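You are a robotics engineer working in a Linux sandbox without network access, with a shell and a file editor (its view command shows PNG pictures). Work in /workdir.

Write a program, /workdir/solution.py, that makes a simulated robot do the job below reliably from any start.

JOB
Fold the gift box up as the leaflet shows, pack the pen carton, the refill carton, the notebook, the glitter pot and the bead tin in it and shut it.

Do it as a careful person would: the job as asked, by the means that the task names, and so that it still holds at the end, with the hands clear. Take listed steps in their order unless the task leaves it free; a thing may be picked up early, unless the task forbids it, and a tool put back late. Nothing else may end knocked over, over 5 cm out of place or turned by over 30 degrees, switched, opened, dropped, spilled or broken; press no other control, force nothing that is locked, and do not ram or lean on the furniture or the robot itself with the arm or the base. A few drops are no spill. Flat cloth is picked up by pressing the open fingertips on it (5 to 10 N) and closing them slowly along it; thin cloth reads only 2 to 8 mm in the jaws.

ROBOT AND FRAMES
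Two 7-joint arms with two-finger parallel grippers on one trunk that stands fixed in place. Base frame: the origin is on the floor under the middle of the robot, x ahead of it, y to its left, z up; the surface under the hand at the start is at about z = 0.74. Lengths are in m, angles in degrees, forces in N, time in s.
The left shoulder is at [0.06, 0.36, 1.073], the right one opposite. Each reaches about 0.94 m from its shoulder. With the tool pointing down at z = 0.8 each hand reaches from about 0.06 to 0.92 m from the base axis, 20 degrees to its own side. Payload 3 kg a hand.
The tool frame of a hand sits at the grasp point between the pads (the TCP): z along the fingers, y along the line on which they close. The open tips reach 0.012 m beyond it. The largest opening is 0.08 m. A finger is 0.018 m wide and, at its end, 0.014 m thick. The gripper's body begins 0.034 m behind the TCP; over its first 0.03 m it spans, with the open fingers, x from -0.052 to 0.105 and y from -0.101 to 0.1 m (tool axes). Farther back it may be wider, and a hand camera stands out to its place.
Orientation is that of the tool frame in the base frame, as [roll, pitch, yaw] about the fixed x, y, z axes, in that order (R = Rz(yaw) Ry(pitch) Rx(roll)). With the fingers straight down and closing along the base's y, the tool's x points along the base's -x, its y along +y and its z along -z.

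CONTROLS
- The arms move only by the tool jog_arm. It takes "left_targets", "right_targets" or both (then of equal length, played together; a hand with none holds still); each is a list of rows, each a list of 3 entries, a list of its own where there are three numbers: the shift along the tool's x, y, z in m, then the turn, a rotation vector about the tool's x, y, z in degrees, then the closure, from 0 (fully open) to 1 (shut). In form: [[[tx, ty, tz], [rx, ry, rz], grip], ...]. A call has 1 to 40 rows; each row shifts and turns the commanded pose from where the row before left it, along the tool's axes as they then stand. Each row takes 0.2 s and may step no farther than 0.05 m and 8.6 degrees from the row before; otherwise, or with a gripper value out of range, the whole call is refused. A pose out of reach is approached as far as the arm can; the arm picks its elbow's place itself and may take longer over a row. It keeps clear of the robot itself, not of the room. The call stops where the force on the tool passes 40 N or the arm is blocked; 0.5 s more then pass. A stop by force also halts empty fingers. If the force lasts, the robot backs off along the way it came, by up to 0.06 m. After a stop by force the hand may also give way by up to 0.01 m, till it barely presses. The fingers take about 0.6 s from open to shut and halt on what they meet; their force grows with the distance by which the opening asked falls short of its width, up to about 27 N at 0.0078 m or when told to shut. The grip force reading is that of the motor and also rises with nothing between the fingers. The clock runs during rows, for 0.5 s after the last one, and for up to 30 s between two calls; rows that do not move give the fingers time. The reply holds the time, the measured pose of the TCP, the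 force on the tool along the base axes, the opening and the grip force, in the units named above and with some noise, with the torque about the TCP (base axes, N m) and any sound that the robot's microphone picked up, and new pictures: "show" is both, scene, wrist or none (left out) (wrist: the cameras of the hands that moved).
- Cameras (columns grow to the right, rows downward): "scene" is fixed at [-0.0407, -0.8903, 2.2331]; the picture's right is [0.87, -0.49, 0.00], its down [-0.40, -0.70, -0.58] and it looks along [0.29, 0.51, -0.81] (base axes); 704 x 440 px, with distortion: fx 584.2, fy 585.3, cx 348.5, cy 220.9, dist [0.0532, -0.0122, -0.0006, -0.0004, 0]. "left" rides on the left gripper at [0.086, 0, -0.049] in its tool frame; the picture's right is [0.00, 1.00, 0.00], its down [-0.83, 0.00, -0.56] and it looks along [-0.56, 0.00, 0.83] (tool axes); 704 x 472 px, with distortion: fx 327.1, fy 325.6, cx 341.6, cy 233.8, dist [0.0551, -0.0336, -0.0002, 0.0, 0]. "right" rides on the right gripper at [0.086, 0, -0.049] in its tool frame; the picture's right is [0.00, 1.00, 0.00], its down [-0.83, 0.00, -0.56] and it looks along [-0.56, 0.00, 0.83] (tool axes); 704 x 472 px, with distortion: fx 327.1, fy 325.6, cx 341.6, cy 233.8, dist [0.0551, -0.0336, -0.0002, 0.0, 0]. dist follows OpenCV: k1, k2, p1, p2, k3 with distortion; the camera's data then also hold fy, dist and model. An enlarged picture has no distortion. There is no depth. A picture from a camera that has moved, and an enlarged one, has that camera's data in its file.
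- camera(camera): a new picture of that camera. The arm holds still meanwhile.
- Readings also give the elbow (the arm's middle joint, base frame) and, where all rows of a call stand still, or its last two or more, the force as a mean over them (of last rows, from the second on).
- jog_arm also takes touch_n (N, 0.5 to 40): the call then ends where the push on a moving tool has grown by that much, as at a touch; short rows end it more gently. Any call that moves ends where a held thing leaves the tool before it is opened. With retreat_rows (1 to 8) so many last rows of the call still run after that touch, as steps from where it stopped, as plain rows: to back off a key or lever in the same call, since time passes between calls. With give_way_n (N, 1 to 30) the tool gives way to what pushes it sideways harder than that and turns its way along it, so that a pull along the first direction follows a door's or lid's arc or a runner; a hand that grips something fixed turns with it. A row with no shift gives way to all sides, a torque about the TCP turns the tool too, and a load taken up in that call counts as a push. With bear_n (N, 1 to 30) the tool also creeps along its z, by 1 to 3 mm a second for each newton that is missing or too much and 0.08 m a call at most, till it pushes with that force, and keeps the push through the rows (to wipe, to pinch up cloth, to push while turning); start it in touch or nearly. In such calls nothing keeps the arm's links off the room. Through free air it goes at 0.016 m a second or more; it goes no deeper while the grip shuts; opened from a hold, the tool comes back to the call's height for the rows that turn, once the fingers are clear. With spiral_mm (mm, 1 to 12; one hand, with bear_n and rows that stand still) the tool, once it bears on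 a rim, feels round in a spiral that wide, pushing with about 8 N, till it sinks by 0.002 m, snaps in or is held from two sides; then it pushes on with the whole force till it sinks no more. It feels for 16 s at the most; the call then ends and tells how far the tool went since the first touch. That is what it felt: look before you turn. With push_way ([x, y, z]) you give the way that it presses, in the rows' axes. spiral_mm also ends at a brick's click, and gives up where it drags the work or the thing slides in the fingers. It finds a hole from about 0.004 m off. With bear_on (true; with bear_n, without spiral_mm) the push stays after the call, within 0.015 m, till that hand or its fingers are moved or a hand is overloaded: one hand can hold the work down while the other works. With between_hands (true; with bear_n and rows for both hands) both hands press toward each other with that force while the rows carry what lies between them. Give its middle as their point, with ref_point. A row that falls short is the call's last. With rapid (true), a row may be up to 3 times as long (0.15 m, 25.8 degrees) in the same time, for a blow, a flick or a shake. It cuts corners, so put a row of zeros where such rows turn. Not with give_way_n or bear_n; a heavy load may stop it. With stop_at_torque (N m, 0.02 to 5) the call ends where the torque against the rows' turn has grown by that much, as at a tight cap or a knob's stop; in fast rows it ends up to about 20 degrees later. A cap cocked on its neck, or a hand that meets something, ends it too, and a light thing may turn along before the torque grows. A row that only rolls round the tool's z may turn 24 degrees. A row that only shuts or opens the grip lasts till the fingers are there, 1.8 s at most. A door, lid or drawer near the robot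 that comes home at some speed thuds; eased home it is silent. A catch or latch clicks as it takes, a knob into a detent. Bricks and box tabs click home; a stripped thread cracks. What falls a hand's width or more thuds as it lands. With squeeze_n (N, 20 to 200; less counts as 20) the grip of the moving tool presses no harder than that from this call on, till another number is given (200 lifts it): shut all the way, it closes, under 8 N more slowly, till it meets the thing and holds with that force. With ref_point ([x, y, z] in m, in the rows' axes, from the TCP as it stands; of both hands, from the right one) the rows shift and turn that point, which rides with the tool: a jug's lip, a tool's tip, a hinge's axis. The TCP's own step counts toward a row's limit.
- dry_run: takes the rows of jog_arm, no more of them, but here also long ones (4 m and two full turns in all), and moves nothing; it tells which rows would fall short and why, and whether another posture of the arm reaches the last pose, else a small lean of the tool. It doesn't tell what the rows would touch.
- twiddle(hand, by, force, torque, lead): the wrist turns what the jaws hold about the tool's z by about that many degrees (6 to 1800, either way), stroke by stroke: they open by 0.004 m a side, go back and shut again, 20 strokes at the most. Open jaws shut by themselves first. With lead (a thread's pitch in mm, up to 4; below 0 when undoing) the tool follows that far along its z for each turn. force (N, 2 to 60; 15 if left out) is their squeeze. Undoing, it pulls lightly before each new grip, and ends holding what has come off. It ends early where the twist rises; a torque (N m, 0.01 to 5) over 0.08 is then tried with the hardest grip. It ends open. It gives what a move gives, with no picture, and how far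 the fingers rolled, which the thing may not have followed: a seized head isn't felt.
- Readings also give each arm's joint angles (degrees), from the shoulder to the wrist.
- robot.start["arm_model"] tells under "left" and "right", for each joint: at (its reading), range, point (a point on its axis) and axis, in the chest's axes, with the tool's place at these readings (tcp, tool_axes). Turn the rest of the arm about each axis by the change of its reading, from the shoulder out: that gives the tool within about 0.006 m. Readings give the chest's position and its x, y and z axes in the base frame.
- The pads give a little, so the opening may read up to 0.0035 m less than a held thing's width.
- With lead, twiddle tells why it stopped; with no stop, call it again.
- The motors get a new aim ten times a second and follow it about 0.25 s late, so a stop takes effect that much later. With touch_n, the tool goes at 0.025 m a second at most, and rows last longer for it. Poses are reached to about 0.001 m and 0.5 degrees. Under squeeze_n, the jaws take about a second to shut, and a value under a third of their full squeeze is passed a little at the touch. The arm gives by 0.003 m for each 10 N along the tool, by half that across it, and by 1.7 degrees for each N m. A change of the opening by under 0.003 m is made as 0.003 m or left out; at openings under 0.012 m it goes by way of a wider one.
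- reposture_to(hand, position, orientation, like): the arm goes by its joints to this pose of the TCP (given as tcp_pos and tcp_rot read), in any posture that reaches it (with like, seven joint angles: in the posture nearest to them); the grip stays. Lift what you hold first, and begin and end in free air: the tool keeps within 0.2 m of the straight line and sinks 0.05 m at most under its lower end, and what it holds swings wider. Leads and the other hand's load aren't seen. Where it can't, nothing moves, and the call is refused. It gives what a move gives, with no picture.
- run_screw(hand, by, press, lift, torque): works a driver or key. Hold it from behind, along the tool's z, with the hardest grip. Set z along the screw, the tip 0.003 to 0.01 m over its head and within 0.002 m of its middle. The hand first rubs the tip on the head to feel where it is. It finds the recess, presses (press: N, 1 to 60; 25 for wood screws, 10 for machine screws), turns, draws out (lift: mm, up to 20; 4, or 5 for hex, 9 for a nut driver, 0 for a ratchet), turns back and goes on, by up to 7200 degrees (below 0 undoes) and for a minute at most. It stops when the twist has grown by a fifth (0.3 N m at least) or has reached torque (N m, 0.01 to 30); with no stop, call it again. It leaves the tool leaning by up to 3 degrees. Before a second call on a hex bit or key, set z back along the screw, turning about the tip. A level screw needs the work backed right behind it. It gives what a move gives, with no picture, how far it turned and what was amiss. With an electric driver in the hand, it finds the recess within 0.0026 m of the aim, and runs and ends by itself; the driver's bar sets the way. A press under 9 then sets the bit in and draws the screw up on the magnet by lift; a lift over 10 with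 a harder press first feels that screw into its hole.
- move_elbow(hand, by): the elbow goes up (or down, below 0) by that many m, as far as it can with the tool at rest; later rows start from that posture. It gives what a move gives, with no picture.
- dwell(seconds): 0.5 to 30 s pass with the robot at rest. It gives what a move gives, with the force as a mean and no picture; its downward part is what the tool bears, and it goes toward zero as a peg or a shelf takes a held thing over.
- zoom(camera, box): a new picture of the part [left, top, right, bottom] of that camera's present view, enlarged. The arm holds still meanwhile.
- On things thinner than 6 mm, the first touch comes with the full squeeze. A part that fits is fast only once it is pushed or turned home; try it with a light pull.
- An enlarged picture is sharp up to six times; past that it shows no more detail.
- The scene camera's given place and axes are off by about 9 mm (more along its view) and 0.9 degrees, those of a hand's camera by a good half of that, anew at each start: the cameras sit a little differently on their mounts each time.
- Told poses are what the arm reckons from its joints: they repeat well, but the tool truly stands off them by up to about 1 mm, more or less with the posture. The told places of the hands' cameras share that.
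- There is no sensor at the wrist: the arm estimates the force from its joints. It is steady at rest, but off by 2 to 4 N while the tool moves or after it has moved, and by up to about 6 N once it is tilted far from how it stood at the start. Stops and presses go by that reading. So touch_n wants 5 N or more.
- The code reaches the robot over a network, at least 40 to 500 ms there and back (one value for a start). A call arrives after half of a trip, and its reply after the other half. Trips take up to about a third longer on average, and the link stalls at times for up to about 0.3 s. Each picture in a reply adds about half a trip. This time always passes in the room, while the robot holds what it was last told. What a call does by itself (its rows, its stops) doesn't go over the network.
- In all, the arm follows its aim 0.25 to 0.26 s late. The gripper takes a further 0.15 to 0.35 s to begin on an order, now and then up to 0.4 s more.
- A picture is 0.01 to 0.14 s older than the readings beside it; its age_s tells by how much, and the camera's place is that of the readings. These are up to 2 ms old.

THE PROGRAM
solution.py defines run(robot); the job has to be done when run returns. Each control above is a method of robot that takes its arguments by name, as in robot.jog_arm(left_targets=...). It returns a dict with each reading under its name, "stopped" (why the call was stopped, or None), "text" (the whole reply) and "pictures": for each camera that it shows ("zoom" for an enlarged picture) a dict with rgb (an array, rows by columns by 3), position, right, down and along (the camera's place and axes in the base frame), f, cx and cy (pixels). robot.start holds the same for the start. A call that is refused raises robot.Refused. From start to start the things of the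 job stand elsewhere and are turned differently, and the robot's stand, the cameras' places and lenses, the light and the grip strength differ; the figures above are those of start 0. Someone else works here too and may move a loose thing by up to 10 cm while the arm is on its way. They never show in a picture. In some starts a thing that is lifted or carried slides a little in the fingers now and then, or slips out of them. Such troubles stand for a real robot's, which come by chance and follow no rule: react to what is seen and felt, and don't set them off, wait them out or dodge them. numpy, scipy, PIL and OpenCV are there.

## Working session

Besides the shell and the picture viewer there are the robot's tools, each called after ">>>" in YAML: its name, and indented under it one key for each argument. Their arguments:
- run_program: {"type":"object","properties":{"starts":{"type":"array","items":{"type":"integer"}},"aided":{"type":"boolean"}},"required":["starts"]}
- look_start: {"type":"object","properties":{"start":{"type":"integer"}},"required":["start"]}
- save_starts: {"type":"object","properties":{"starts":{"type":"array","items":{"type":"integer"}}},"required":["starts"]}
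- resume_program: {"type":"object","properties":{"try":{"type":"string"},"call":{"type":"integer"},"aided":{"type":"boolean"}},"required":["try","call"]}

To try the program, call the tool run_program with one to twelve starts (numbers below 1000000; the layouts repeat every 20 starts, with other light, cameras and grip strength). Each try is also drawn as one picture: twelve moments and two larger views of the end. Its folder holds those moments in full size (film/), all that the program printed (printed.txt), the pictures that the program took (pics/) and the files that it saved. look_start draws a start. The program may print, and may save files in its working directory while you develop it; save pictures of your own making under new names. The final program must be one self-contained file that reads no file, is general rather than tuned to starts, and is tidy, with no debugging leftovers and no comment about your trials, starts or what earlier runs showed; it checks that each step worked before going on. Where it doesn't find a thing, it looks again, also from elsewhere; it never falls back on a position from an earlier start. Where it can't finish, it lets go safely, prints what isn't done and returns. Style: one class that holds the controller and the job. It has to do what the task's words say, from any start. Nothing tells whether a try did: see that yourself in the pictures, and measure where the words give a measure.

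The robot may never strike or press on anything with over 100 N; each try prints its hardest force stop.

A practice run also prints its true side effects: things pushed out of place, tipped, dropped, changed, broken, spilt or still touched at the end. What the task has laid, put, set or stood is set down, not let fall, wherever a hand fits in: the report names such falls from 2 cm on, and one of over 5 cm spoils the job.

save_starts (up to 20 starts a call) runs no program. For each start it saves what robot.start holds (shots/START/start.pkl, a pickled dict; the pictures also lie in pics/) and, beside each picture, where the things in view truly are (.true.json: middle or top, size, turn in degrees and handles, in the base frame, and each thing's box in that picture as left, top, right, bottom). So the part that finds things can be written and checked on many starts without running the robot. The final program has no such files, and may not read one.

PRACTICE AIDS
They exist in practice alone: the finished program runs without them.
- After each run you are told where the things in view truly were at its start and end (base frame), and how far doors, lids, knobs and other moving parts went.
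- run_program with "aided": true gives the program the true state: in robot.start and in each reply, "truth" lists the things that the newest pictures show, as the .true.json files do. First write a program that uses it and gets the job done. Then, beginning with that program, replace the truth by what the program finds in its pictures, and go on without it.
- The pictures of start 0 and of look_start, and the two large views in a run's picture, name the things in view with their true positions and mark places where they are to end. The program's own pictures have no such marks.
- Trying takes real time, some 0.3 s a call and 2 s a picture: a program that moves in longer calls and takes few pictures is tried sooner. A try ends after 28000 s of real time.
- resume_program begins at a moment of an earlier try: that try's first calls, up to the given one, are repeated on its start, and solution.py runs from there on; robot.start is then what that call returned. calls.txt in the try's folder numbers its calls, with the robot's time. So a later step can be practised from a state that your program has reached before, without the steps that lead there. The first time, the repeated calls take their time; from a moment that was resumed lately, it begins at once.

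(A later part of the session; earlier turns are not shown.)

>>> run_program:
  starts: [229,228,220,221,226,210,214,215,217,218,219,224]

```text
start 229: the program ran to its end; ended at 812 s after 490 calls; force stops 1, the hardest at 40 N; side effects: none; picture: runs/133_start229/film.png
truly, at the start (base frame, m): gift box middle [0.523, -0.038, 0.741], turned -159.0 degrees; pen carton middle [0.573, 0.33, 0.768], turned -94.0 degrees; gift box inside top [0.524, -0.039, 0.743], turned -159.0 degrees; refill carton middle [0.517, 0.342, 0.766], turned -91.0 degrees; notebook middle [0.425, 0.383, 0.766], turned -88.0 degrees; glitter pot middle [0.447, 0.29, 0.767], turned -92.0 degrees; bead tin middle [0.372, 0.292, 0.767], turned -92.0 degrees; gift box left side middle [0.631, 0.004, 0.741], turned to 0.0 degrees (shut 90.0, open 0.0); gift box front wall middle [0.479, 0.075, 0.741], turned to -0.0 degrees (shut 90.0, open 0.0); gift box left front ear middle [0.586, 0.118, 0.741], turned to -0.0 degrees (shut 90.0, open 0.0); order board middle [0.468, 0.334, 0.749], turned -92.0 degrees; gift box wall top middle [0.469, 0.1, 0.741], turned to -0.0 degrees (shut 90.0, open 0.0); gift box back wall middle [0.567, -0.15, 0.741], turned to -0.0 degrees (shut 90.0, open 0.0); gift box left back ear middle [0.675, -0.108, 0.741], turned to 0.0 degrees (shut 90.0, open 0.0); gift box right side middle [0.416, -0.08, 0.741], turned to 0.0 degrees (shut 90.0, open 0.0); gift box inner wall middle [0.46, 0.125, 0.741], turned to 0.0 degrees (shut 90.0, open 0.0)
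truly, at the end (base frame, m): gift box middle [0.508, -0.023, 0.741], turned 177.0 degrees; gift box wall top middle [0.513, 0.07, 0.79], turned to 88.4 degrees (shut 90.0, open 0.0); gift box front wall middle [0.513, 0.073, 0.766], turned to 89.4 degrees (shut 90.0, open 0.0); gift box inner wall middle [0.513, 0.066, 0.766], turned to 90.7 degrees (shut 90.0, open 0.0); gift box lid flap middle [0.512, 0.062, 0.77], turned to 87.0 degrees (shut 90.0, open 0.0); gift box lid middle [0.508, -0.03, 0.79], turned to 92.6 degrees (shut 90.0, open 0.0); order board middle [0.468, 0.334, 0.749], turned -92.0 degrees; gift box right lid wing middle [0.421, -0.023, 0.771], turned to 89.7 degrees (shut 90.0, open 0.0); gift box left lid wing middle [0.595, -0.032, 0.771], turned to 88.7 degrees (shut 90.0, open 0.0); gift box right side middle [0.416, -0.018, 0.766], turned to 89.2 degrees (shut 90.0, open 0.0); gift box left side middle [0.6, -0.028, 0.766], turned to 89.2 degrees (shut 90.0, open 0.0); gift box back wall middle [0.503, -0.121, 0.766], turned to 87.4 degrees (shut 90.0, open 0.0); gift box leaflet middle [0.832, 0.019, 0.873], turned -73.0 degrees
truly, parts that move: gift box left side turns from 90 (shut) to 0 (open) degrees: 0 at the start, 0 to 146 on the way, 89.2 at the end; gift box front wall turns from 90 (shut) to 0 (open) degrees: -0 at the start, -0 to 89.9 on the way, 89.4 at the end; gift box left front ear turns from 90 (shut) to 0 (open) degrees: -0 at the start, -27.3 to 155.3 on the way, 89.6 at the end; gift box wall top turns from 90 (shut) to 0 (open) degrees: -0 at the start, -0 to 90 on the way, 88.4 at the end; gift box back wall turns from 90 (shut) to 0 (open) degrees: -0 at the start, -0.2 to 90.5 on the way, 87.4 at the end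; gift box left back ear turns from 90 (shut) to 0 (open) degrees: 0 at the start, -27.3 to 153.9 on the way, 89.4 at the end; gift box right side turns from 90 (shut) to 0 (open) degrees: 0 at the start, 0 to 144.5 on the way, 89.2 at the end; gift box inner wall turns from 90 (shut) to 0 (open) degrees: 0 at the start, 0 to 107.6 on the way, 90.7 at the end
Could not fold the near wing: stopped in row 5 (right hand): the force on the tool passed its limit at 40 N (the readings are from after the stop); the commanded pose is now the measured one.
The box is folded, packed and shut.

start 228: the program ran to its end; ended at 771 s after 446 calls; force stops 0; side effects: none; picture: runs/133_start228/film.png
truly, at the start (base frame, m): gift box middle [0.529, -0.111, 0.741], turned 164.0 degrees; pen carton middle [0.477, 0.421, 0.768], turned -24.0 degrees; gift box inside top [0.529, -0.113, 0.743], turned 164.0 degrees; refill carton middle [0.446, 0.372, 0.766], turned -22.0 degrees; notebook middle [0.376, 0.3, 0.766], turned -18.0 degrees; glitter pot middle [0.471, 0.288, 0.767], turned -22.0 degrees; bead tin middle [0.443, 0.219, 0.767], turned -22.0 degrees; order board middle [0.437, 0.324, 0.749], turned -22.0 degrees; gift box front wall middle [0.563, 0.005, 0.741], turned to -0.0 degrees (shut 90.0, open 0.0); gift box wall top middle [0.571, 0.031, 0.741], turned to -0.0 degrees (shut 90.0, open 0.0); gift box inner wall middle [0.579, 0.057, 0.741], turned to 0.0 degrees (shut 90.0, open 0.0); gift box right front ear middle [0.453, 0.039, 0.741], turned to -0.0 degrees (shut 90.0, open 0.0); gift box right side middle [0.418, -0.078, 0.741], turned to 0.0 degrees (shut 90.0, open 0.0); gift box left front ear middle [0.675, -0.026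, 0.741], turned to -0.0 degrees (shut 90.0, open 0.0); gift box left side middle [0.64, -0.144, 0.741], turned to 0.0 degrees (shut 90.0, open 0.0); gift box leaflet middle [0.829, -0.057, 0.873], turned -102.0 degrees
truly, at the end (base frame, m): gift box middle [0.481, -0.075, 0.741], turned 179.0 degrees; gift box wall top middle [0.483, 0.018, 0.79], turned to 88.5 degrees (shut 90.0, open 0.0); gift box front wall middle [0.483, 0.021, 0.766], turned to 89.4 degrees (shut 90.0, open 0.0); gift box inner wall middle [0.483, 0.014, 0.766], turned to 90.8 degrees (shut 90.0, open 0.0); gift box lid flap middle [0.483, 0.01, 0.77], turned to 86.9 degrees (shut 90.0, open 0.0); gift box lid middle [0.481, -0.082, 0.789], turned to 92.6 degrees (shut 90.0, open 0.0); gift box right lid wing middle [0.394, -0.077, 0.771], turned to 90.6 degrees (shut 90.0, open 0.0); gift box left lid wing middle [0.567, -0.081, 0.771], turned to 90.8 degrees (shut 90.0, open 0.0); gift box right side middle [0.389, -0.073, 0.766], turned to 89.3 degrees (shut 90.0, open 0.0); gift box left side middle [0.573, -0.078, 0.766], turned to 89.2 degrees (shut 90.0, open 0.0); order board middle [0.437, 0.324, 0.749], turned -22.0 degrees; gift box back wall middle [0.478, -0.173, 0.766], turned to 87.4 degrees (shut 90.0, open 0.0); gift box leaflet middle [0.829, -0.057, 0.873], turned -102.0 degrees
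truly, parts that move: gift box front wall turns from 90 (shut) to 0 (open) degrees: -0 at the start, -0 to 90.6 on the way, 89.4 at the end; gift box wall top turns from 90 (shut) to 0 (open) degrees: -0 at the start, -0 to 88.9 on the way, 88.5 at the end; gift box inner wall turns from 90 (shut) to 0 (open) degrees: 0 at the start, 0 to 106.7 on the way, 90.8 at the end; gift box right front ear turns from 90 (shut) to 0 (open) degrees: -0 at the start, -23.9 to 154.8 on the way, 89.6 at the end; gift box right side turns from 90 (shut) to 0 (open) degrees: 0 at the start, 0 to 144.8 on the way, 89.3 at the end; gift box left front ear turns from 90 (shut) to 0 (open) degrees: -0 at the start, -27.9 to 154.3 on the way, 89.6 at the end; gift box left side turns from 90 (shut) to 0 (open) degrees: 0 at the start, 0 to 146.6 on the way, 89.2 at the end; gift box back wall turns from 90 (shut) to 0 (open) degrees: -0 at the start, -0.2 to 90.5 on the way, 87.4 at the end
The box is folded, packed and shut.

start 220: the program ran to its end; ended at 800 s after 411 calls; force stops 0; side effects: none; picture: runs/133_start220/film.png
truly, at the start (base frame, m): gift box middle [0.577, -0.106, 0.741], turned 148.0 degrees; pen carton middle [0.563, 0.401, 0.768], turned -28.0 degrees; gift box inside top [0.576, -0.107, 0.743], turned 148.0 degrees; refill carton middle [0.529, 0.354, 0.766], turned -25.0 degrees; notebook middle [0.455, 0.287, 0.766], turned -22.0 degrees; glitter pot middle [0.549, 0.269, 0.767], turned -26.0 degrees; bead tin middle [0.517, 0.201, 0.767], turned -26.0 degrees; gift box front wall middle [0.641, -0.003, 0.741], turned to -0.0 degrees (shut 90.0, open 0.0); order board middle [0.518, 0.306, 0.749], turned -26.0 degrees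; gift box wall top middle [0.655, 0.02, 0.741], turned to -0.0 degrees (shut 90.0, open 0.0); gift box inner wall middle [0.67, 0.043, 0.741], turned to 0.0 degrees (shut 90.0, open 0.0); gift box left front ear middle [0.739, -0.064, 0.741], turned to -0.0 degrees (shut 90.0, open 0.0); gift box leaflet middle [0.886, -0.069, 0.873], turned -95.0 degrees; gift box right front ear middle [0.544, 0.059, 0.741], turned to -0.0 degrees (shut 90.0, open 0.0); gift box left side middle [0.674, -0.167, 0.741], turned to 0.0 degrees (shut 90.0, open 0.0); gift box right side middle [0.479, -0.044, 0.741], turned to 0.0 degrees (shut 90.0, open 0.0)
truly, at the end (base frame, m): gift box middle [0.533, -0.076, 0.741], turned 173.0 degrees; gift box wall top middle [0.544, 0.017, 0.79], turned to 88.8 degrees (shut 90.0, open 0.0); gift box front wall middle [0.545, 0.02, 0.766], turned to 89.4 degrees (shut 90.0, open 0.0); gift box inner wall middle [0.544, 0.013, 0.766], turned to 90.4 degrees (shut 90.0, open 0.0); gift box lid flap middle [0.543, 0.008, 0.77], turned to 86.9 degrees (shut 90.0, open 0.0); gift box lid middle [0.532, -0.083, 0.789], turned to 92.6 degrees (shut 90.0, open 0.0); order board middle [0.518, 0.306, 0.749], turned -26.0 degrees; gift box left lid wing middle [0.619, -0.091, 0.771], turned to 89.7 degrees (shut 90.0, open 0.0); gift box right lid wing middle [0.446, -0.07, 0.771], turned to 89.6 degrees (shut 90.0, open 0.0); gift box left side middle [0.624, -0.087, 0.766], turned to 89.2 degrees (shut 90.0, open 0.0); gift box right side middle [0.442, -0.066, 0.766], turned to 89.2 degrees (shut 90.0, open 0.0); gift box back wall middle [0.522, -0.173, 0.766], turned to 87.4 degrees (shut 90.0, open 0.0); gift box right back ear middle [0.458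, -0.162, 0.766], turned to 89.4 degrees (shut 90.0, open 0.0); gift box leaflet middle [0.886, -0.069, 0.873], turned -95.0 degrees
truly, parts that move: gift box front wall turns from 90 (shut) to 0 (open) degrees: -0 at the start, -0 to 90.5 on the way, 89.4 at the end; gift box wall top turns from 90 (shut) to 0 (open) degrees: -0 at the start, -0 to 89.3 on the way, 88.8 at the end; gift box inner wall turns from 90 (shut) to 0 (open) degrees: 0 at the start, 0 to 107.1 on the way, 90.4 at the end; gift box left front ear turns from 90 (shut) to 0 (open) degrees: -0 at the start, -26.9 to 152.7 on the way, 89.6 at the end; gift box right front ear turns from 90 (shut) to 0 (open) degrees: -0 at the start, -26.4 to 153.9 on the way, 89.6 at the end; gift box left side turns from 90 (shut) to 0 (open) degrees: 0 at the start, 0 to 145.9 on the way, 89.2 at the end; gift box right side turns from 90 (shut) to 0 (open) degrees: 0 at the start, 0 to 145.7 on the way, 89.2 at the end; gift box back wall turns from 90 (shut) to 0 (open) degrees: -0 at the start, -0.2 to 90.5 on the way, 87.4 at the end
The box is folded, packed and shut.

start 221: the program ran to its end; ended at 951 s after 509 calls; force stops 0; side effects: none; picture: runs/133_start221/film.png
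truly, at the start (base frame, m): gift box middle [0.478, -0.153, 0.741], turned 180.0 degrees; pen carton middle [0.537, 0.231, 0.768], turned -85.0 degrees; gift box inside top [0.478, -0.154, 0.743], turned 180.0 degrees; refill carton middle [0.479, 0.234, 0.766], turned -83.0 degrees; notebook middle [0.382, 0.261, 0.766], turned -79.0 degrees; glitter pot middle [0.418, 0.171, 0.767], turned -83.0 degrees; bead tin middle [0.343, 0.162, 0.767], turned -83.0 degrees; gift box front wall middle [0.479, -0.032, 0.741], turned to -0.0 degrees (shut 90.0, open 0.0); gift box wall top middle [0.479, -0.005, 0.741], turned to -0.0 degrees (shut 90.0, open 0.0); gift box inner wall middle [0.48, 0.022, 0.741], turned to 0.0 degrees (shut 90.0, open 0.0); gift box left front ear middle [0.595, -0.031, 0.741], turned to -0.0 degrees (shut 90.0, open 0.0); gift box right front ear middle [0.364, -0.029, 0.741], turned to -0.0 degrees (shut 90.0, open 0.0); gift box left side middle [0.594, -0.154, 0.741], turned to 0.0 degrees (shut 90.0, open 0.0); gift box right side middle [0.363, -0.152, 0.741], turned to 0.0 degrees (shut 90.0, open 0.0); gift box leaflet middle [0.713, -0.212, 0.873], turned -93.0 degrees; gift box back wall middle [0.477, -0.274, 0.741], turned to -0.0 degrees (shut 90.0, open 0.0)
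truly, at the end (base frame, m): gift box middle [0.426, -0.119, 0.741], turned 178.0 degrees; gift box wall top middle [0.43, -0.025, 0.79], turned to 90.4 degrees (shut 90.0, open 0.0); gift box front wall middle [0.43, -0.022, 0.766], turned to 89.4 degrees (shut 90.0, open 0.0); gift box inner wall middle [0.43, -0.029, 0.766], turned to 88.7 degrees (shut 90.0, open 0.0); gift box lid flap middle [0.429, -0.034, 0.77], turned to 86.9 degrees (shut 90.0, open 0.0); order board middle [0.432, 0.219, 0.749], turned -83.0 degrees; gift box lid middle [0.426, -0.126, 0.789], turned to 92.7 degrees (shut 90.0, open 0.0); gift box left lid wing middle [0.513, -0.126, 0.771], turned to 89.8 degrees (shut 90.0, open 0.0); gift box right lid wing middle [0.339, -0.119, 0.771], turned to 88.7 degrees (shut 90.0, open 0.0); gift box left side middle [0.518, -0.122, 0.766], turned to 89.4 degrees (shut 90.0, open 0.0); gift box right side middle [0.335, -0.115, 0.766], turned to 89.7 degrees (shut 90.0, open 0.0); gift box back wall middle [0.422, -0.216, 0.766], turned to 87.4 degrees (shut 90.0, open 0.0); gift box right back ear middle [0.358, -0.21, 0.766], turned to 89.4 degrees (shut 90.0, open 0.0); gift box leaflet middle [0.713, -0.212, 0.873], turned -93.0 degrees
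truly, parts that move: gift box front wall turns from 90 (shut) to 0 (open) degrees: -0 at the start, -0 to 90.5 on the way, 89.4 at the end; gift box wall top turns from 90 (shut) to 0 (open) degrees: -0 at the start, -0 to 91.4 on the way, 90.4 at the end; gift box inner wall turns from 90 (shut) to 0 (open) degrees: 0 at the start, 0 to 99.7 on the way, 88.7 at the end; gift box left front ear turns from 90 (shut) to 0 (open) degrees: -0 at the start, -26.5 to 152.9 on the way, 89.6 at the end; gift box right front ear turns from 90 (shut) to 0 (open) degrees: -0 at the start, -27.4 to 153.2 on the way, 89.6 at the end; gift box left side turns from 90 (shut) to 0 (open) degrees: 0 at the start, 0 to 145.7 on the way, 89.4 at the end; gift box right side turns from 90 (shut) to 0 (open) degrees: 0 at the start, 0 to 146 on the way, 89.7 at the end; gift box back wall turns from 90 (shut) to 0 (open) degrees: -0 at the start, -0.2 to 90.5 on the way, 87.4 at the end
The box is folded, packed and shut.

start 226: the program ran to its end; ended at 468 s after 260 calls; force stops 0; side effects: none; picture: runs/133_start226/film.png
truly, at the start (base frame, m): gift box middle [0.492, -0.172, 0.741], turned -164.0 degrees; pen carton middle [0.641, 0.163, 0.768], turned -160.0 degrees; gift box inside top [0.493, -0.174, 0.743], turned -164.0 degrees; refill carton middle [0.628, 0.22, 0.766], turned -157.0 degrees; notebook middle [0.628, 0.32, 0.766], turned -154.0 degrees; glitter pot middle [0.552, 0.262, 0.767], turned -158.0 degrees; bead tin middle [0.523, 0.331, 0.767], turned -158.0 degrees; gift box left side middle [0.603, -0.14, 0.741], turned to 0.0 degrees (shut 90.0, open 0.0); order board middle [0.601, 0.26, 0.749], turned -158.0 degrees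; gift box left front ear middle [0.57, -0.023, 0.741], turned to -0.0 degrees (shut 90.0, open 0.0); gift box left back ear middle [0.636, -0.256, 0.741], turned to 0.0 degrees (shut 90.0, open 0.0); gift box leaflet middle [0.902, -0.042, 0.873], turned -92.0 degrees; gift box front wall middle [0.459, -0.056, 0.741], turned to -0.0 degrees (shut 90.0, open 0.0); gift box back wall middle [0.525, -0.288, 0.741], turned to -0.0 degrees (shut 90.0, open 0.0); gift box wall top middle [0.451, -0.03, 0.741], turned to -0.0 degrees (shut 90.0, open 0.0); gift box inner wall middle [0.444, -0.004, 0.741], turned to 0.0 degrees (shut 90.0, open 0.0)
truly, at the end (base frame, m): gift box middle [0.484, -0.121, 0.742], turned 174.0 degrees; pen carton middle [0.641, 0.163, 0.768], turned -160.0 degrees; gift box inside top [0.484, -0.123, 0.743], turned 174.0 degrees; refill carton middle [0.628, 0.22, 0.766], turned -157.0 degrees; notebook middle [0.628, 0.32, 0.766], turned -154.0 degrees; glitter pot middle [0.552, 0.262, 0.767], turned -158.0 degrees; bead tin middle [0.523, 0.331, 0.767], turned -158.0 degrees; gift box right lid wing middle [0.353, -0.348, 0.742], turned to 1.0 degrees (shut 90.0, open 0.0); gift box lid flap middle [0.446, -0.466, 0.742], turned to 0.1 degrees (shut 90.0, open 0.0); gift box lid middle [0.458, -0.356, 0.741], turned to 0.0 degrees (shut 90.0, open 0.0); gift box wall top middle [0.494, -0.028, 0.79], turned to 89.8 degrees (shut 90.0, open 0.0); gift box inner wall middle [0.494, -0.032, 0.766], turned to 89.3 degrees (shut 90.0, open 0.0); gift box left front ear middle [0.556, -0.035, 0.766], turned to 89.6 degrees (shut 90.0, open 0.0); gift box right front ear middle [0.432, -0.021, 0.766], turned to 89.6 degrees (shut 90.0, open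 0.0); gift box left lid wing middle [0.545, -0.369, 0.76], turned to 89.5 degrees (shut 90.0, open 0.0); gift box back wall middle [0.471, -0.241, 0.742], turned to -0.0 degrees (shut 90.0, open 0.0)
truly, parts that move: gift box left side turns from 90 (shut) to 0 (open) degrees: 0 at the start, 0 to 146.6 on the way, 89.5 at the end; gift box left front ear turns from 90 (shut) to 0 (open) degrees: -0 at the start, -27.9 to 152.9 on the way, 89.6 at the end; gift box left back ear turns from 90 (shut) to 0 (open) degrees: 0 at the start, -27.9 to 154.5 on the way, 86.1 at the end; gift box front wall turns from 90 (shut) to 0 (open) degrees: -0 at the start, -0 to 90.5 on the way, 89.4 at the end; gift box back wall turns from 90 (shut) to 0 (open) degrees: -0 at the start, -0.2 to 0.4 on the way, -0 at the end; gift box wall top turns from 90 (shut) to 0 (open) degrees: -0 at the start, -0 to 90.6 on the way, 89.8 at the end; gift box inner wall turns from 90 (shut) to 0 (open) degrees: 0 at the start, 0 to 102.1 on the way, 89.3 at the end; gift box right side turns from 90 (shut) to 0 (open) degrees: 0 at the start, 0 to 145.6 on the way, 89.7 at the end
Could not fold the near wing: a pose of the right hand is out of reach.
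Could not fold the near wing: a pose of the right hand is out of reach.
Could not fold the near wing: a pose of the right hand is out of reach.
Could not fold the near wing: a pose of the right hand is out of reach.
Could not fold the near wing: a pose of the right hand is out of reach.
Not done: fold the near wing, fold the flap, raise the lid, pack the pen carton, pack the refill carton, pack the notebook, pack the glitter pot, pack the bead tin, check the order, shut the lid.

start 210: the program ran to its end; ended at 890 s after 433 calls; force stops 0; side effects: none; picture: runs/133_start210/film.png
truly, at the start (base frame, m): gift box middle [0.577, -0.201, 0.741], turned 178.0 degrees; pen carton middle [0.607, 0.142, 0.768], turned -171.0 degrees; gift box inside top [0.576, -0.203, 0.743], turned 178.0 degrees; refill carton middle [0.606, 0.2, 0.766], turned -168.0 degrees; notebook middle [0.625, 0.298, 0.766], turned -165.0 degrees; glitter pot middle [0.539, 0.256, 0.767], turned -169.0 degrees; bead tin middle [0.524, 0.329, 0.767], turned -169.0 degrees; order board middle [0.587, 0.245, 0.749], turned -169.0 degrees; gift box front wall middle [0.581, -0.08, 0.741], turned to -0.0 degrees (shut 90.0, open 0.0); gift box right side middle [0.461, -0.197, 0.741], turned to 0.0 degrees (shut 90.0, open 0.0); gift box wall top middle [0.582, -0.053, 0.741], turned to -0.0 degrees (shut 90.0, open 0.0); gift box right front ear middle [0.465, -0.075, 0.741], turned to -0.0 degrees (shut 90.0, open 0.0); gift box inner wall middle [0.583, -0.026, 0.741], turned to 0.0 degrees (shut 90.0, open 0.0); gift box left side middle [0.692, -0.205, 0.741], turned to 0.0 degrees (shut 90.0, open 0.0); gift box left front ear middle [0.696, -0.083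, 0.741], turned to -0.0 degrees (shut 90.0, open 0.0); gift box back wall middle [0.572, -0.322, 0.741], turned to -0.0 degrees (shut 90.0, open 0.0)
truly, at the end (base frame, m): gift box wall top middle [0.58, 0.024, 0.79], turned to 88.1 degrees (shut 90.0, open 0.0); gift box front wall middle [0.58, 0.028, 0.766], turned to 89.4 degrees (shut 90.0, open 0.0); gift box inner wall middle [0.579, 0.021, 0.766], turned to 91.1 degrees (shut 90.0, open 0.0); gift box lid flap middle [0.579, 0.016, 0.77], turned to 87.0 degrees (shut 90.0, open 0.0); order board middle [0.587, 0.245, 0.749], turned -169.0 degrees; gift box lid middle [0.575, -0.076, 0.79], turned to 92.6 degrees (shut 90.0, open 0.0); gift box left lid wing middle [0.663, -0.076, 0.771], turned to 89.6 degrees (shut 90.0, open 0.0); gift box right lid wing middle [0.489, -0.069, 0.771], turned to 89.7 degrees (shut 90.0, open 0.0); gift box left side middle [0.668, -0.073, 0.766], turned to 89.2 degrees (shut 90.0, open 0.0); gift box right side middle [0.484, -0.065, 0.766], turned to 89.6 degrees (shut 90.0, open 0.0); gift box back wall middle [0.572, -0.167, 0.766], turned to 87.4 degrees (shut 90.0, open 0.0); gift box leaflet middle [0.902, -0.201, 0.873], turned -90.0 degrees
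truly, parts that move: gift box front wall turns from 90 (shut) to 0 (open) degrees: -0 at the start, -0 to 90.2 on the way, 89.4 at the end; gift box right side turns from 90 (shut) to 0 (open) degrees: 0 at the start, 0 to 144.6 on the way, 89.6 at the end; gift box wall top turns from 90 (shut) to 0 (open) degrees: -0 at the start, -0 to 89.6 on the way, 88.1 at the end; gift box right front ear turns from 90 (shut) to 0 (open) degrees: -0 at the start, -23.5 to 153.9 on the way, 89.6 at the end; gift box inner wall turns from 90 (shut) to 0 (open) degrees: 0 at the start, 0 to 110.8 on the way, 91.1 at the end; gift box left side turns from 90 (shut) to 0 (open) degrees: 0 at the start, 0 to 146.1 on the way, 89.2 at the end; gift box left front ear turns from 90 (shut) to 0 (open) degrees: -0 at the start, -27.4 to 153.3 on the way, 89.6 at the end; gift box back wall turns from 90 (shut) to 0 (open) degrees: -0 at the start, -0.2 to 90.5 on the way, 87.4 at the end
The box is folded, packed and shut.

start 214: the program ran to its end; ended at 1363 s after 765 calls; force stops 0; side effects: none; picture: runs/133_start214/film.png
truly, at the start (base frame, m): gift box middle [0.666, -0.146, 0.741], turned 171.0 degrees; pen carton middle [0.605, 0.249, 0.768], turned 88.0 degrees; gift box inside top [0.666, -0.147, 0.743], turned 171.0 degrees; refill carton middle [0.662, 0.239, 0.766], turned 91.0 degrees; notebook middle [0.755, 0.201, 0.766], turned 94.0 degrees; glitter pot middle [0.73, 0.294, 0.767], turned 90.0 degrees; bead tin middle [0.805, 0.295, 0.767], turned 90.0 degrees; gift box right side middle [0.552, -0.127, 0.741], turned to 0.0 degrees (shut 90.0, open 0.0); gift box right back ear middle [0.533, -0.246, 0.741], turned to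 0.0 degrees (shut 90.0, open 0.0); gift box back wall middle [0.647, -0.265, 0.741], turned to -0.0 degrees (shut 90.0, open 0.0); gift box right front ear middle [0.572, -0.006, 0.741], turned to -0.0 degrees (shut 90.0, open 0.0); gift box right lid wing middle [0.523, -0.365, 0.741], turned to 0.0 degrees (shut 90.0, open 0.0); gift box front wall middle [0.686, -0.027, 0.741], turned to -0.0 degrees (shut 90.0, open 0.0); gift box lid middle [0.628, -0.379, 0.741], turned to 0.0 degrees (shut 90.0, open 0.0); gift box wall top middle [0.69, 0.0, 0.741], turned to -0.0 degrees (shut 90.0, open 0.0); gift box inner wall middle [0.695, 0.027, 0.741], turned to 0.0 degrees (shut 90.0, open 0.0)
truly, at the end (base frame, m): gift box middle [0.587, -0.004, 0.741], turned 178.0 degrees; gift box wall top middle [0.59, 0.089, 0.79], turned to 87.6 degrees (shut 90.0, open 0.0); gift box front wall middle [0.59, 0.093, 0.766], turned to 89.4 degrees (shut 90.0, open 0.0); gift box inner wall middle [0.59, 0.086, 0.766], turned to 91.6 degrees (shut 90.0, open 0.0); gift box lid flap middle [0.59, 0.081, 0.77], turned to 87.0 degrees (shut 90.0, open 0.0); order board middle [0.71, 0.249, 0.749], turned 90.0 degrees; gift box lid middle [0.587, -0.011, 0.79], turned to 92.6 degrees (shut 90.0, open 0.0); gift box left lid wing middle [0.674, -0.011, 0.771], turned to 90.7 degrees (shut 90.0, open 0.0); gift box right lid wing middle [0.5, -0.005, 0.771], turned to 89.9 degrees (shut 90.0, open 0.0); gift box left side middle [0.679, -0.007, 0.766], turned to 89.2 degrees (shut 90.0, open 0.0); gift box right side middle [0.495, -0.001, 0.766], turned to 89.2 degrees (shut 90.0, open 0.0); gift box back wall middle [0.584, -0.102, 0.766], turned to 87.4 degrees (shut 90.0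, open 0.0)
truly, parts that move: gift box right side turns from 90 (shut) to 0 (open) degrees: 0 at the start, 0 to 145.7 on the way, 89.2 at the end; gift box right back ear turns from 90 (shut) to 0 (open) degrees: 0 at the start, -26.5 to 152.3 on the way, 89.4 at the end; gift box back wall turns from 90 (shut) to 0 (open) degrees: -0 at the start, -0.2 to 90.5 on the way, 87.4 at the end; gift box right front ear turns from 90 (shut) to 0 (open) degrees: -0 at the start, -26.5 to 152.3 on the way, 89.6 at the end; gift box right lid wing turns from 90 (shut) to 0 (open) degrees: 0 at the start, -0.1 to 154.2 on the way, 89.9 at the end; gift box front wall turns from 90 (shut) to 0 (open) degrees: -0 at the start, -0 to 90 on the way, 89.4 at the end; gift box lid turns from 90 (shut) to 0 (open) degrees: 0 at the start, -0.3 to 92.6 on the way, 92.6 at the end; gift box wall top turns from 90 (shut) to 0 (open) degrees: -0 at the start, -0 to 89.5 on the way, 87.6 at the end
Could not fold the far wing: the far wing does not stand up.
Could not fold the near wing: the near wing does not stand up.
The box is folded, packed and shut.

start 215: the program ran to its end; ended at 1095 s after 532 calls; force stops 0; side effects: none; picture: runs/133_start215/film.png
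truly, at the start (base frame, m): gift box middle [0.41, -0.128, 0.741], turned -168.0 degrees; pen carton middle [0.436, 0.179, 0.768], turned 97.0 degrees; gift box inside top [0.41, -0.13, 0.743], turned -168.0 degrees; refill carton middle [0.494, 0.178, 0.766], turned 99.0 degrees; notebook middle [0.591, 0.154, 0.766], turned 103.0 degrees; glitter pot middle [0.552, 0.243, 0.767], turned 99.0 degrees; bead tin middle [0.627, 0.254, 0.767], turned 99.0 degrees; gift box leaflet middle [0.697, -0.218, 0.873], turned -85.0 degrees; gift box left side middle [0.523, -0.104, 0.741], turned to 0.0 degrees (shut 90.0, open 0.0); gift box left back ear middle [0.548, -0.222, 0.741], turned to 0.0 degrees (shut 90.0, open 0.0); order board middle [0.54, 0.195, 0.749], turned 99.0 degrees; gift box left front ear middle [0.498, 0.016, 0.741], turned to -0.0 degrees (shut 90.0, open 0.0); gift box back wall middle [0.435, -0.246, 0.741], turned to -0.0 degrees (shut 90.0, open 0.0); gift box left lid wing middle [0.562, -0.341, 0.741], turned to 0.0 degrees (shut 90.0, open 0.0); gift box front wall middle [0.386, -0.01, 0.741], turned to -0.0 degrees (shut 90.0, open 0.0); gift box wall top middle [0.38, 0.017, 0.741], turned to -0.0 degrees (shut 90.0, open 0.0)
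truly, at the end (base frame, m): gift box middle [0.383, -0.147, 0.741], turned 177.0 degrees; gift box wall top middle [0.387, -0.053, 0.79], turned to 89.5 degrees (shut 90.0, open 0.0); gift box front wall middle [0.387, -0.05, 0.766], turned to 89.4 degrees (shut 90.0, open 0.0); gift box inner wall middle [0.387, -0.057, 0.766], turned to 89.7 degrees (shut 90.0, open 0.0); gift box lid flap middle [0.386, -0.062, 0.77], turned to 86.9 degrees (shut 90.0, open 0.0); gift box lid middle [0.382, -0.154, 0.789], turned to 92.7 degrees (shut 90.0, open 0.0); gift box left lid wing middle [0.469, -0.155, 0.771], turned to 90.1 degrees (shut 90.0, open 0.0); gift box left side middle [0.474, -0.151, 0.766], turned to 89.2 degrees (shut 90.0, open 0.0); gift box right lid wing middle [0.295, -0.147, 0.771], turned to 87.8 degrees (shut 90.0, open 0.0); gift box right side middle [0.291, -0.143, 0.766], turned to 89.6 degrees (shut 90.0, open 0.0); order board middle [0.54, 0.195, 0.749], turned 99.0 degrees; gift box back wall middle [0.378, -0.244, 0.766], turned to 87.4 degrees (shut 90.0, open 0.0); gift box leaflet middle [0.697, -0.218, 0.873], turned -85.0 degrees
truly, parts that move: gift box left side turns from 90 (shut) to 0 (open) degrees: 0 at the start, 0 to 146.1 on the way, 89.2 at the end; gift box left back ear turns from 90 (shut) to 0 (open) degrees: 0 at the start, -27.5 to 155 on the way, 89.4 at the end; gift box left front ear turns from 90 (shut) to 0 (open) degrees: -0 at the start, -27.5 to 153.2 on the way, 89.6 at the end; gift box back wall turns from 90 (shut) to 0 (open) degrees: -0 at the start, -0.3 to 90.5 on the way, 87.4 at the end; gift box left lid wing turns from 90 (shut) to 0 (open) degrees: 0 at the start, 0 to 154.9 on the way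, 90.1 at the end; gift box front wall turns from 90 (shut) to 0 (open) degrees: -0 at the start, -0 to 90.5 on the way, 89.4 at the end; gift box wall top turns from 90 (shut) to 0 (open) degrees: -0 at the start, -0 to 90.6 on the way, 89.5 at the end; gift box inner wall turns from 90 (shut) to 0 (open) degrees: 0 at the start, 0 to 103.5 on the way, 89.7 at the end
The box is folded, packed and shut.

start 217: the program ran to its end; ended at 891 s after 447 calls; force stops 0; side effects: none; picture: runs/133_start217/film.png
truly, at the start (base frame, m): gift box middle [0.554, -0.162, 0.741], turned -163.0 degrees; pen carton middle [0.458, 0.183, 0.768], turned 160.0 degrees; gift box inside top [0.554, -0.163, 0.743], turned -163.0 degrees; refill carton middle [0.485, 0.234, 0.766], turned 163.0 degrees; notebook middle [0.55, 0.311, 0.766], turned 166.0 degrees; glitter pot middle [0.454, 0.316, 0.767], turned 162.0 degrees; bead tin middle [0.477, 0.387, 0.767], turned 162.0 degrees; order board middle [0.491, 0.283, 0.749], turned 162.0 degrees; gift box front wall middle [0.519, -0.046, 0.741], turned to -0.0 degrees (shut 90.0, open 0.0); gift box wall top middle [0.511, -0.02, 0.741], turned to -0.0 degrees (shut 90.0, open 0.0); gift box right front ear middle [0.408, -0.078, 0.741], turned to -0.0 degrees (shut 90.0, open 0.0); gift box inner wall middle [0.503, 0.006, 0.741], turned to 0.0 degrees (shut 90.0, open 0.0); gift box right side middle [0.443, -0.195, 0.741], turned to 0.0 degrees (shut 90.0, open 0.0); gift box left front ear middle [0.629, -0.011, 0.741], turned to -0.0 degrees (shut 90.0, open 0.0); gift box left side middle [0.664, -0.128, 0.741], turned to 0.0 degrees (shut 90.0, open 0.0); gift box back wall middle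 [0.588, -0.277, 0.741], turned to -0.0 degrees (shut 90.0, open 0.0)
truly, at the end (base frame, m): gift box middle [0.484, -0.099, 0.741], turned 179.0 degrees; gift box wall top middle [0.486, -0.006, 0.79], turned to 88.8 degrees (shut 90.0, open 0.0); gift box front wall middle [0.486, -0.002, 0.766], turned to 89.4 degrees (shut 90.0, open 0.0); gift box inner wall middle [0.486, -0.009, 0.766], turned to 90.4 degrees (shut 90.0, open 0.0); gift box lid flap middle [0.486, -0.014, 0.77], turned to 87.0 degrees (shut 90.0, open 0.0); gift box lid middle [0.484, -0.106, 0.79], turned to 92.6 degrees (shut 90.0, open 0.0); order board middle [0.491, 0.283, 0.749], turned 162.0 degrees; gift box left lid wing middle [0.571, -0.105, 0.771], turned to 89.5 degrees (shut 90.0, open 0.0); gift box right lid wing middle [0.396, -0.101, 0.771], turned to 88.8 degrees (shut 90.0, open 0.0); gift box left side middle [0.576, -0.101, 0.766], turned to 89.2 degrees (shut 90.0, open 0.0); gift box right side middle [0.392, -0.097, 0.766], turned to 89.4 degrees (shut 90.0, open 0.0); gift box back wall middle [0.482, -0.197, 0.766], turned to 87.4 degrees (shut 90.0, open 0.0); gift box leaflet middle [0.862, -0.06, 0.873], turned -83.0 degrees
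truly, parts that move: gift box front wall turns from 90 (shut) to 0 (open) degrees: -0 at the start, -0 to 90.5 on the way, 89.4 at the end; gift box wall top turns from 90 (shut) to 0 (open) degrees: -0 at the start, -0 to 89.8 on the way, 88.8 at the end; gift box right front ear turns from 90 (shut) to 0 (open) degrees: -0 at the start, -23.4 to 154 on the way, 89.6 at the end; gift box inner wall turns from 90 (shut) to 0 (open) degrees: 0 at the start, 0 to 107.7 on the way, 90.4 at the end; gift box right side turns from 90 (shut) to 0 (open) degrees: 0 at the start, 0 to 144.6 on the way, 89.4 at the end; gift box left front ear turns from 90 (shut) to 0 (open) degrees: -0 at the start, -27.9 to 151.1 on the way, 89.6 at the end; gift box left side turns from 90 (shut) to 0 (open) degrees: 0 at the start, 0 to 146.6 on the way, 89.2 at the end; gift box back wall turns from 90 (shut) to 0 (open) degrees: -0 at the start, -0.2 to 90.5 on the way, 87.4 at the end
The box is folded, packed and shut.

start 218: the program ran to its end; ended at 1011 s after 468 calls; force stops 0; side effects: none; picture: runs/133_start218/film.png
truly, at the start (base frame, m): gift box middle [0.6, -0.156, 0.741], turned 163.0 degrees; pen carton middle [0.582, 0.12, 0.768], turned 149.0 degrees; gift box inside top [0.6, -0.158, 0.743], turned 163.0 degrees; refill carton middle [0.618, 0.165, 0.766], turned 152.0 degrees; notebook middle [0.696, 0.229, 0.766], turned 156.0 degrees; glitter pot middle [0.602, 0.251, 0.767], turned 152.0 degrees; bead tin middle [0.637, 0.317, 0.767], turned 152.0 degrees; order board middle [0.632, 0.212, 0.749], turned 152.0 degrees; gift box right side middle [0.49, -0.122, 0.741], turned to 0.0 degrees (shut 90.0, open 0.0); gift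 box front wall middle [0.636, -0.041, 0.741], turned to -0.0 degrees (shut 90.0, open 0.0); gift box right front ear middle [0.526, -0.005, 0.741], turned to -0.0 degrees (shut 90.0, open 0.0); gift box back wall middle [0.565, -0.272, 0.741], turned to -0.0 degrees (shut 90.0, open 0.0); gift box right back ear middle [0.455, -0.237, 0.741], turned to 0.0 degrees (shut 90.0, open 0.0); gift box wall top middle [0.644, -0.014, 0.741], turned to -0.0 degrees (shut 90.0, open 0.0); gift box left side middle [0.711, -0.19, 0.741], turned to 0.0 degrees (shut 90.0, open 0.0); gift box inner wall middle [0.651, 0.011, 0.741], turned to 0.0 degrees (shut 90.0, open 0.0)
truly, at the end (base frame, m): gift box middle [0.558, -0.082, 0.741], turned 177.0 degrees; gift box wall top middle [0.563, 0.011, 0.79], turned to 89.5 degrees (shut 90.0, open 0.0); gift box front wall middle [0.563, 0.014, 0.766], turned to 89.4 degrees (shut 90.0, open 0.0); gift box inner wall middle [0.563, 0.007, 0.766], turned to 89.7 degrees (shut 90.0, open 0.0); gift box lid flap middle [0.562, 0.003, 0.77], turned to 86.9 degrees (shut 90.0, open 0.0); order board middle [0.632, 0.213, 0.749], turned 152.0 degrees; gift box lid middle [0.558, -0.089, 0.789], turned to 92.7 degrees (shut 90.0, open 0.0); gift box left side middle [0.65, -0.087, 0.766], turned to 89.2 degrees (shut 90.0, open 0.0); gift box right lid wing middle [0.471, -0.082, 0.771], turned to 90.2 degrees (shut 90.0, open 0.0); gift box right side middle [0.467, -0.078, 0.766], turned to 89.6 degrees (shut 90.0, open 0.0); gift box back wall middle [0.554, -0.18, 0.766], turned to 87.4 degrees (shut 90.0, open 0.0); gift box leaflet middle [0.97, -0.079, 0.873], turned -76.0 degrees
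truly, parts that move: gift box right side turns from 90 (shut) to 0 (open) degrees: 0 at the start, 0 to 146.7 on the way, 89.6 at the end; gift box front wall turns from 90 (shut) to 0 (open) degrees: -0 at the start, -0 to 90.6 on the way, 89.4 at the end; gift box right front ear turns from 90 (shut) to 0 (open) degrees: -0 at the start, -27.9 to 151.8 on the way, 89.6 at the end; gift box back wall turns from 90 (shut) to 0 (open) degrees: -0 at the start, -0.3 to 90.5 on the way, 87.4 at the end; gift box right back ear turns from 90 (shut) to 0 (open) degrees: 0 at the start, -27.9 to 151.6 on the way, 89.4 at the end; gift box wall top turns from 90 (shut) to 0 (open) degrees: -0 at the start, -0 to 90.1 on the way, 89.5 at the end; gift box left side turns from 90 (shut) to 0 (open) degrees: 0 at the start, 0 to 146.6 on the way, 89.2 at the end; gift box inner wall turns from 90 (shut) to 0 (open) degrees: 0 at the start, 0 to 100.6 on the way, 89.7 at the end
The box is folded, packed and shut.

start 219: the program ran to its end; ended at 902 s after 539 calls; force stops 1, the hardest at 40 N; side effects: none; picture: runs/133_start219/film.png
truly, at the start (base frame, m): gift box middle [0.36, -0.163, 0.741], turned -174.0 degrees; pen carton middle [0.435, 0.168, 0.768], turned 96.0 degrees; gift box inside top [0.36, -0.165, 0.743], turned -174.0 degrees; refill carton middle [0.493, 0.167, 0.766], turned 99.0 degrees; notebook middle [0.591, 0.142, 0.766], turned 102.0 degrees; glitter pot middle [0.553, 0.231, 0.767], turned 98.0 degrees; bead tin middle [0.627, 0.241, 0.767], turned 98.0 degrees; gift box leaflet middle [0.701, -0.288, 0.873], turned -84.0 degrees; gift box left back ear middle [0.487, -0.271, 0.741], turned to 0.0 degrees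 (shut 90.0, open 0.0); gift box left side middle [0.475, -0.151, 0.741], turned to 0.0 degrees (shut 90.0, open 0.0); order board middle [0.539, 0.183, 0.749], turned 98.0 degrees; gift box left lid wing middle [0.489, -0.391, 0.741], turned to 0.0 degrees (shut 90.0, open 0.0); gift box left front ear middle [0.462, -0.03, 0.741], turned to -0.0 degrees (shut 90.0, open 0.0); gift box back wall middle [0.372, -0.283, 0.741], turned to -0.0 degrees (shut 90.0, open 0.0); gift box lid middle [0.383, -0.398, 0.741], turned to 0.0 degrees (shut 90.0, open 0.0); gift box front wall middle [0.347, -0.043, 0.741], turned to -0.0 degrees (shut 90.0, open 0.0)
truly, at the end (base frame, m): gift box middle [0.385, -0.142, 0.741], turned 178.0 degrees; gift box wall top middle [0.389, -0.048, 0.79], turned to 88.3 degrees (shut 90.0, open 0.0); gift box front wall middle [0.389, -0.045, 0.766], turned to 89.4 degrees (shut 90.0, open 0.0); gift box inner wall middle [0.388, -0.052, 0.766], turned to 90.9 degrees (shut 90.0, open 0.0); gift box lid flap middle [0.388, -0.057, 0.77], turned to 87.0 degrees (shut 90.0, open 0.0); gift box lid middle [0.385, -0.149, 0.79], turned to 92.6 degrees (shut 90.0, open 0.0); order board middle [0.539, 0.183, 0.749], turned 98.0 degrees; gift box right lid wing middle [0.298, -0.143, 0.771], turned to 88.9 degrees (shut 90.0, open 0.0); gift box right side middle [0.294, -0.139, 0.766], turned to 89.2 degrees (shut 90.0, open 0.0); gift box left lid wing middle [0.472, -0.149, 0.771], turned to 89.5 degrees (shut 90.0, open 0.0); gift box left side middle [0.477, -0.145, 0.766], turned to 89.2 degrees (shut 90.0, open 0.0); gift box back wall middle [0.382, -0.24, 0.766], turned to 87.4 degrees (shut 90.0, open 0.0); gift box leaflet middle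 [0.701, -0.288, 0.873], turned -84.0 degrees
truly, parts that move: gift box left back ear turns from 90 (shut) to 0 (open) degrees: 0 at the start, -23.5 to 152.4 on the way, 89.4 at the end; gift box left side turns from 90 (shut) to 0 (open) degrees: 0 at the start, 0 to 144.7 on the way, 89.2 at the end; gift box left lid wing turns from 90 (shut) to 0 (open) degrees: 0 at the start, 0 to 154.2 on the way, 89.5 at the end; gift box left front ear turns from 90 (shut) to 0 (open) degrees: -0 at the start, -23.6 to 151.9 on the way, 89.6 at the end; gift box back wall turns from 90 (shut) to 0 (open) degrees: -0 at the start, -0.2 to 90.5 on the way, 87.4 at the end; gift box lid turns from 90 (shut) to 0 (open) degrees: 0 at the start, -0.2 to 92.6 on the way, 92.6 at the end; gift box front wall turns from 90 (shut) to 0 (open) degrees: -0 at the start, -0 to 90.1 on the way, 89.4 at the end; gift box inner wall turns from 90 (shut) to 0 (open) degrees: 0 at the start, 0 to 110.9 on the way, 90.9 at the end
Could not fold the front wall: stopped in row 2 (right hand): the force on the tool passed its limit at 40 N (the readings are from after the stop); the commanded pose is now the measured one.
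The box is folded, packed and shut.

start 224: the program ran to its end; ended at 959 s after 516 calls; force stops 0; side effects: none; picture: runs/133_start224/film.png
truly, at the start (base frame, m): gift box middle [0.477, -0.219, 0.741], turned -160.0 degrees; pen carton middle [0.563, 0.202, 0.768], turned -63.0 degrees; gift box inside top [0.477, -0.22, 0.743], turned -160.0 degrees; refill carton middle [0.509, 0.184, 0.766], turned -61.0 degrees; notebook middle [0.409, 0.172, 0.766], turned -57.0 degrees; glitter pot middle [0.476, 0.103, 0.767], turned -61.0 degrees; bead tin middle [0.41, 0.066, 0.767], turned -61.0 degrees; gift box left back ear middle [0.627, -0.291, 0.741], turned to 0.0 degrees (shut 90.0, open 0.0); gift box left side middle [0.585, -0.179, 0.741], turned to 0.0 degrees (shut 90.0, open 0.0); order board middle [0.471, 0.152, 0.749], turned -61.0 degrees; gift box leaflet middle [0.813, -0.054, 0.873], turned -103.0 degrees; gift box back wall middle [0.519, -0.332, 0.741], turned to -0.0 degrees (shut 90.0, open 0.0); gift box left lid wing middle [0.659, -0.407, 0.741], turned to 0.0 degrees (shut 90.0, open 0.0); gift box left front ear middle [0.543, -0.064, 0.741], turned to -0.0 degrees (shut 90.0, open 0.0); gift box lid middle [0.559, -0.44, 0.741], turned to 0.0 degrees (shut 90.0, open 0.0); gift box front wall middle [0.435, -0.105, 0.741], turned to -0.0 degrees (shut 90.0, open 0.0)
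truly, at the end (base frame, m): gift box middle [0.468, -0.122, 0.741], turned -178.0 degrees; gift box wall top middle [0.465, -0.028, 0.79], turned to 88.8 degrees (shut 90.0, open 0.0); gift box front wall middle [0.465, -0.025, 0.766], turned to 89.4 degrees (shut 90.0, open 0.0); gift box inner wall middle [0.466, -0.032, 0.766], turned to 90.4 degrees (shut 90.0, open 0.0); gift box lid flap middle [0.466, -0.037, 0.77], turned to 86.9 degrees (shut 90.0, open 0.0); order board middle [0.473, 0.157, 0.749], turned -61.0 degrees; gift box lid middle [0.468, -0.129, 0.789], turned to 92.6 degrees (shut 90.0, open 0.0); gift box right lid wing middle [0.381, -0.128, 0.771], turned to 88.6 degrees (shut 90.0, open 0.0); gift box left lid wing middle [0.556, -0.123, 0.771], turned to 88.4 degrees (shut 90.0, open 0.0); gift box right side middle [0.377, -0.125, 0.766], turned to 89.5 degrees (shut 90.0, open 0.0); gift box left side middle [0.56, -0.119, 0.766], turned to 89.2 degrees (shut 90.0, open 0.0); gift box back wall middle [0.471, -0.219, 0.766], turned to 87.3 degrees (shut 90.0, open 0.0); gift box leaflet middle [0.813, -0.054, 0.873], turned -103.0 degrees
truly, parts that move: gift box left back ear turns from 90 (shut) to 0 (open) degrees: 0 at the start, -28 to 155.2 on the way, 89.4 at the end; gift box left side turns from 90 (shut) to 0 (open) degrees: 0 at the start, 0 to 146.8 on the way, 89.2 at the end; gift box back wall turns from 90 (shut) to 0 (open) degrees: -0 at the start, -0.2 to 90.5 on the way, 87.3 at the end; gift box left lid wing turns from 90 (shut) to 0 (open) degrees: 0 at the start, 0 to 152 on the way, 88.4 at the end; gift box left front ear turns from 90 (shut) to 0 (open) degrees: -0 at the start, -28.1 to 152.8 on the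 way, 89.6 at the end; gift box lid turns from 90 (shut) to 0 (open) degrees: 0 at the start, -0.3 to 92.6 on the way, 92.6 at the end; gift box front wall turns from 90 (shut) to 0 (open) degrees: -0 at the start, -0 to 90 on the way, 89.4 at the end; gift box wall top turns from 90 (shut) to 0 (open) degrees: -0 at the start, -0 to 90.3 on the way, 88.8 at the end
The box is folded, packed and shut.
```

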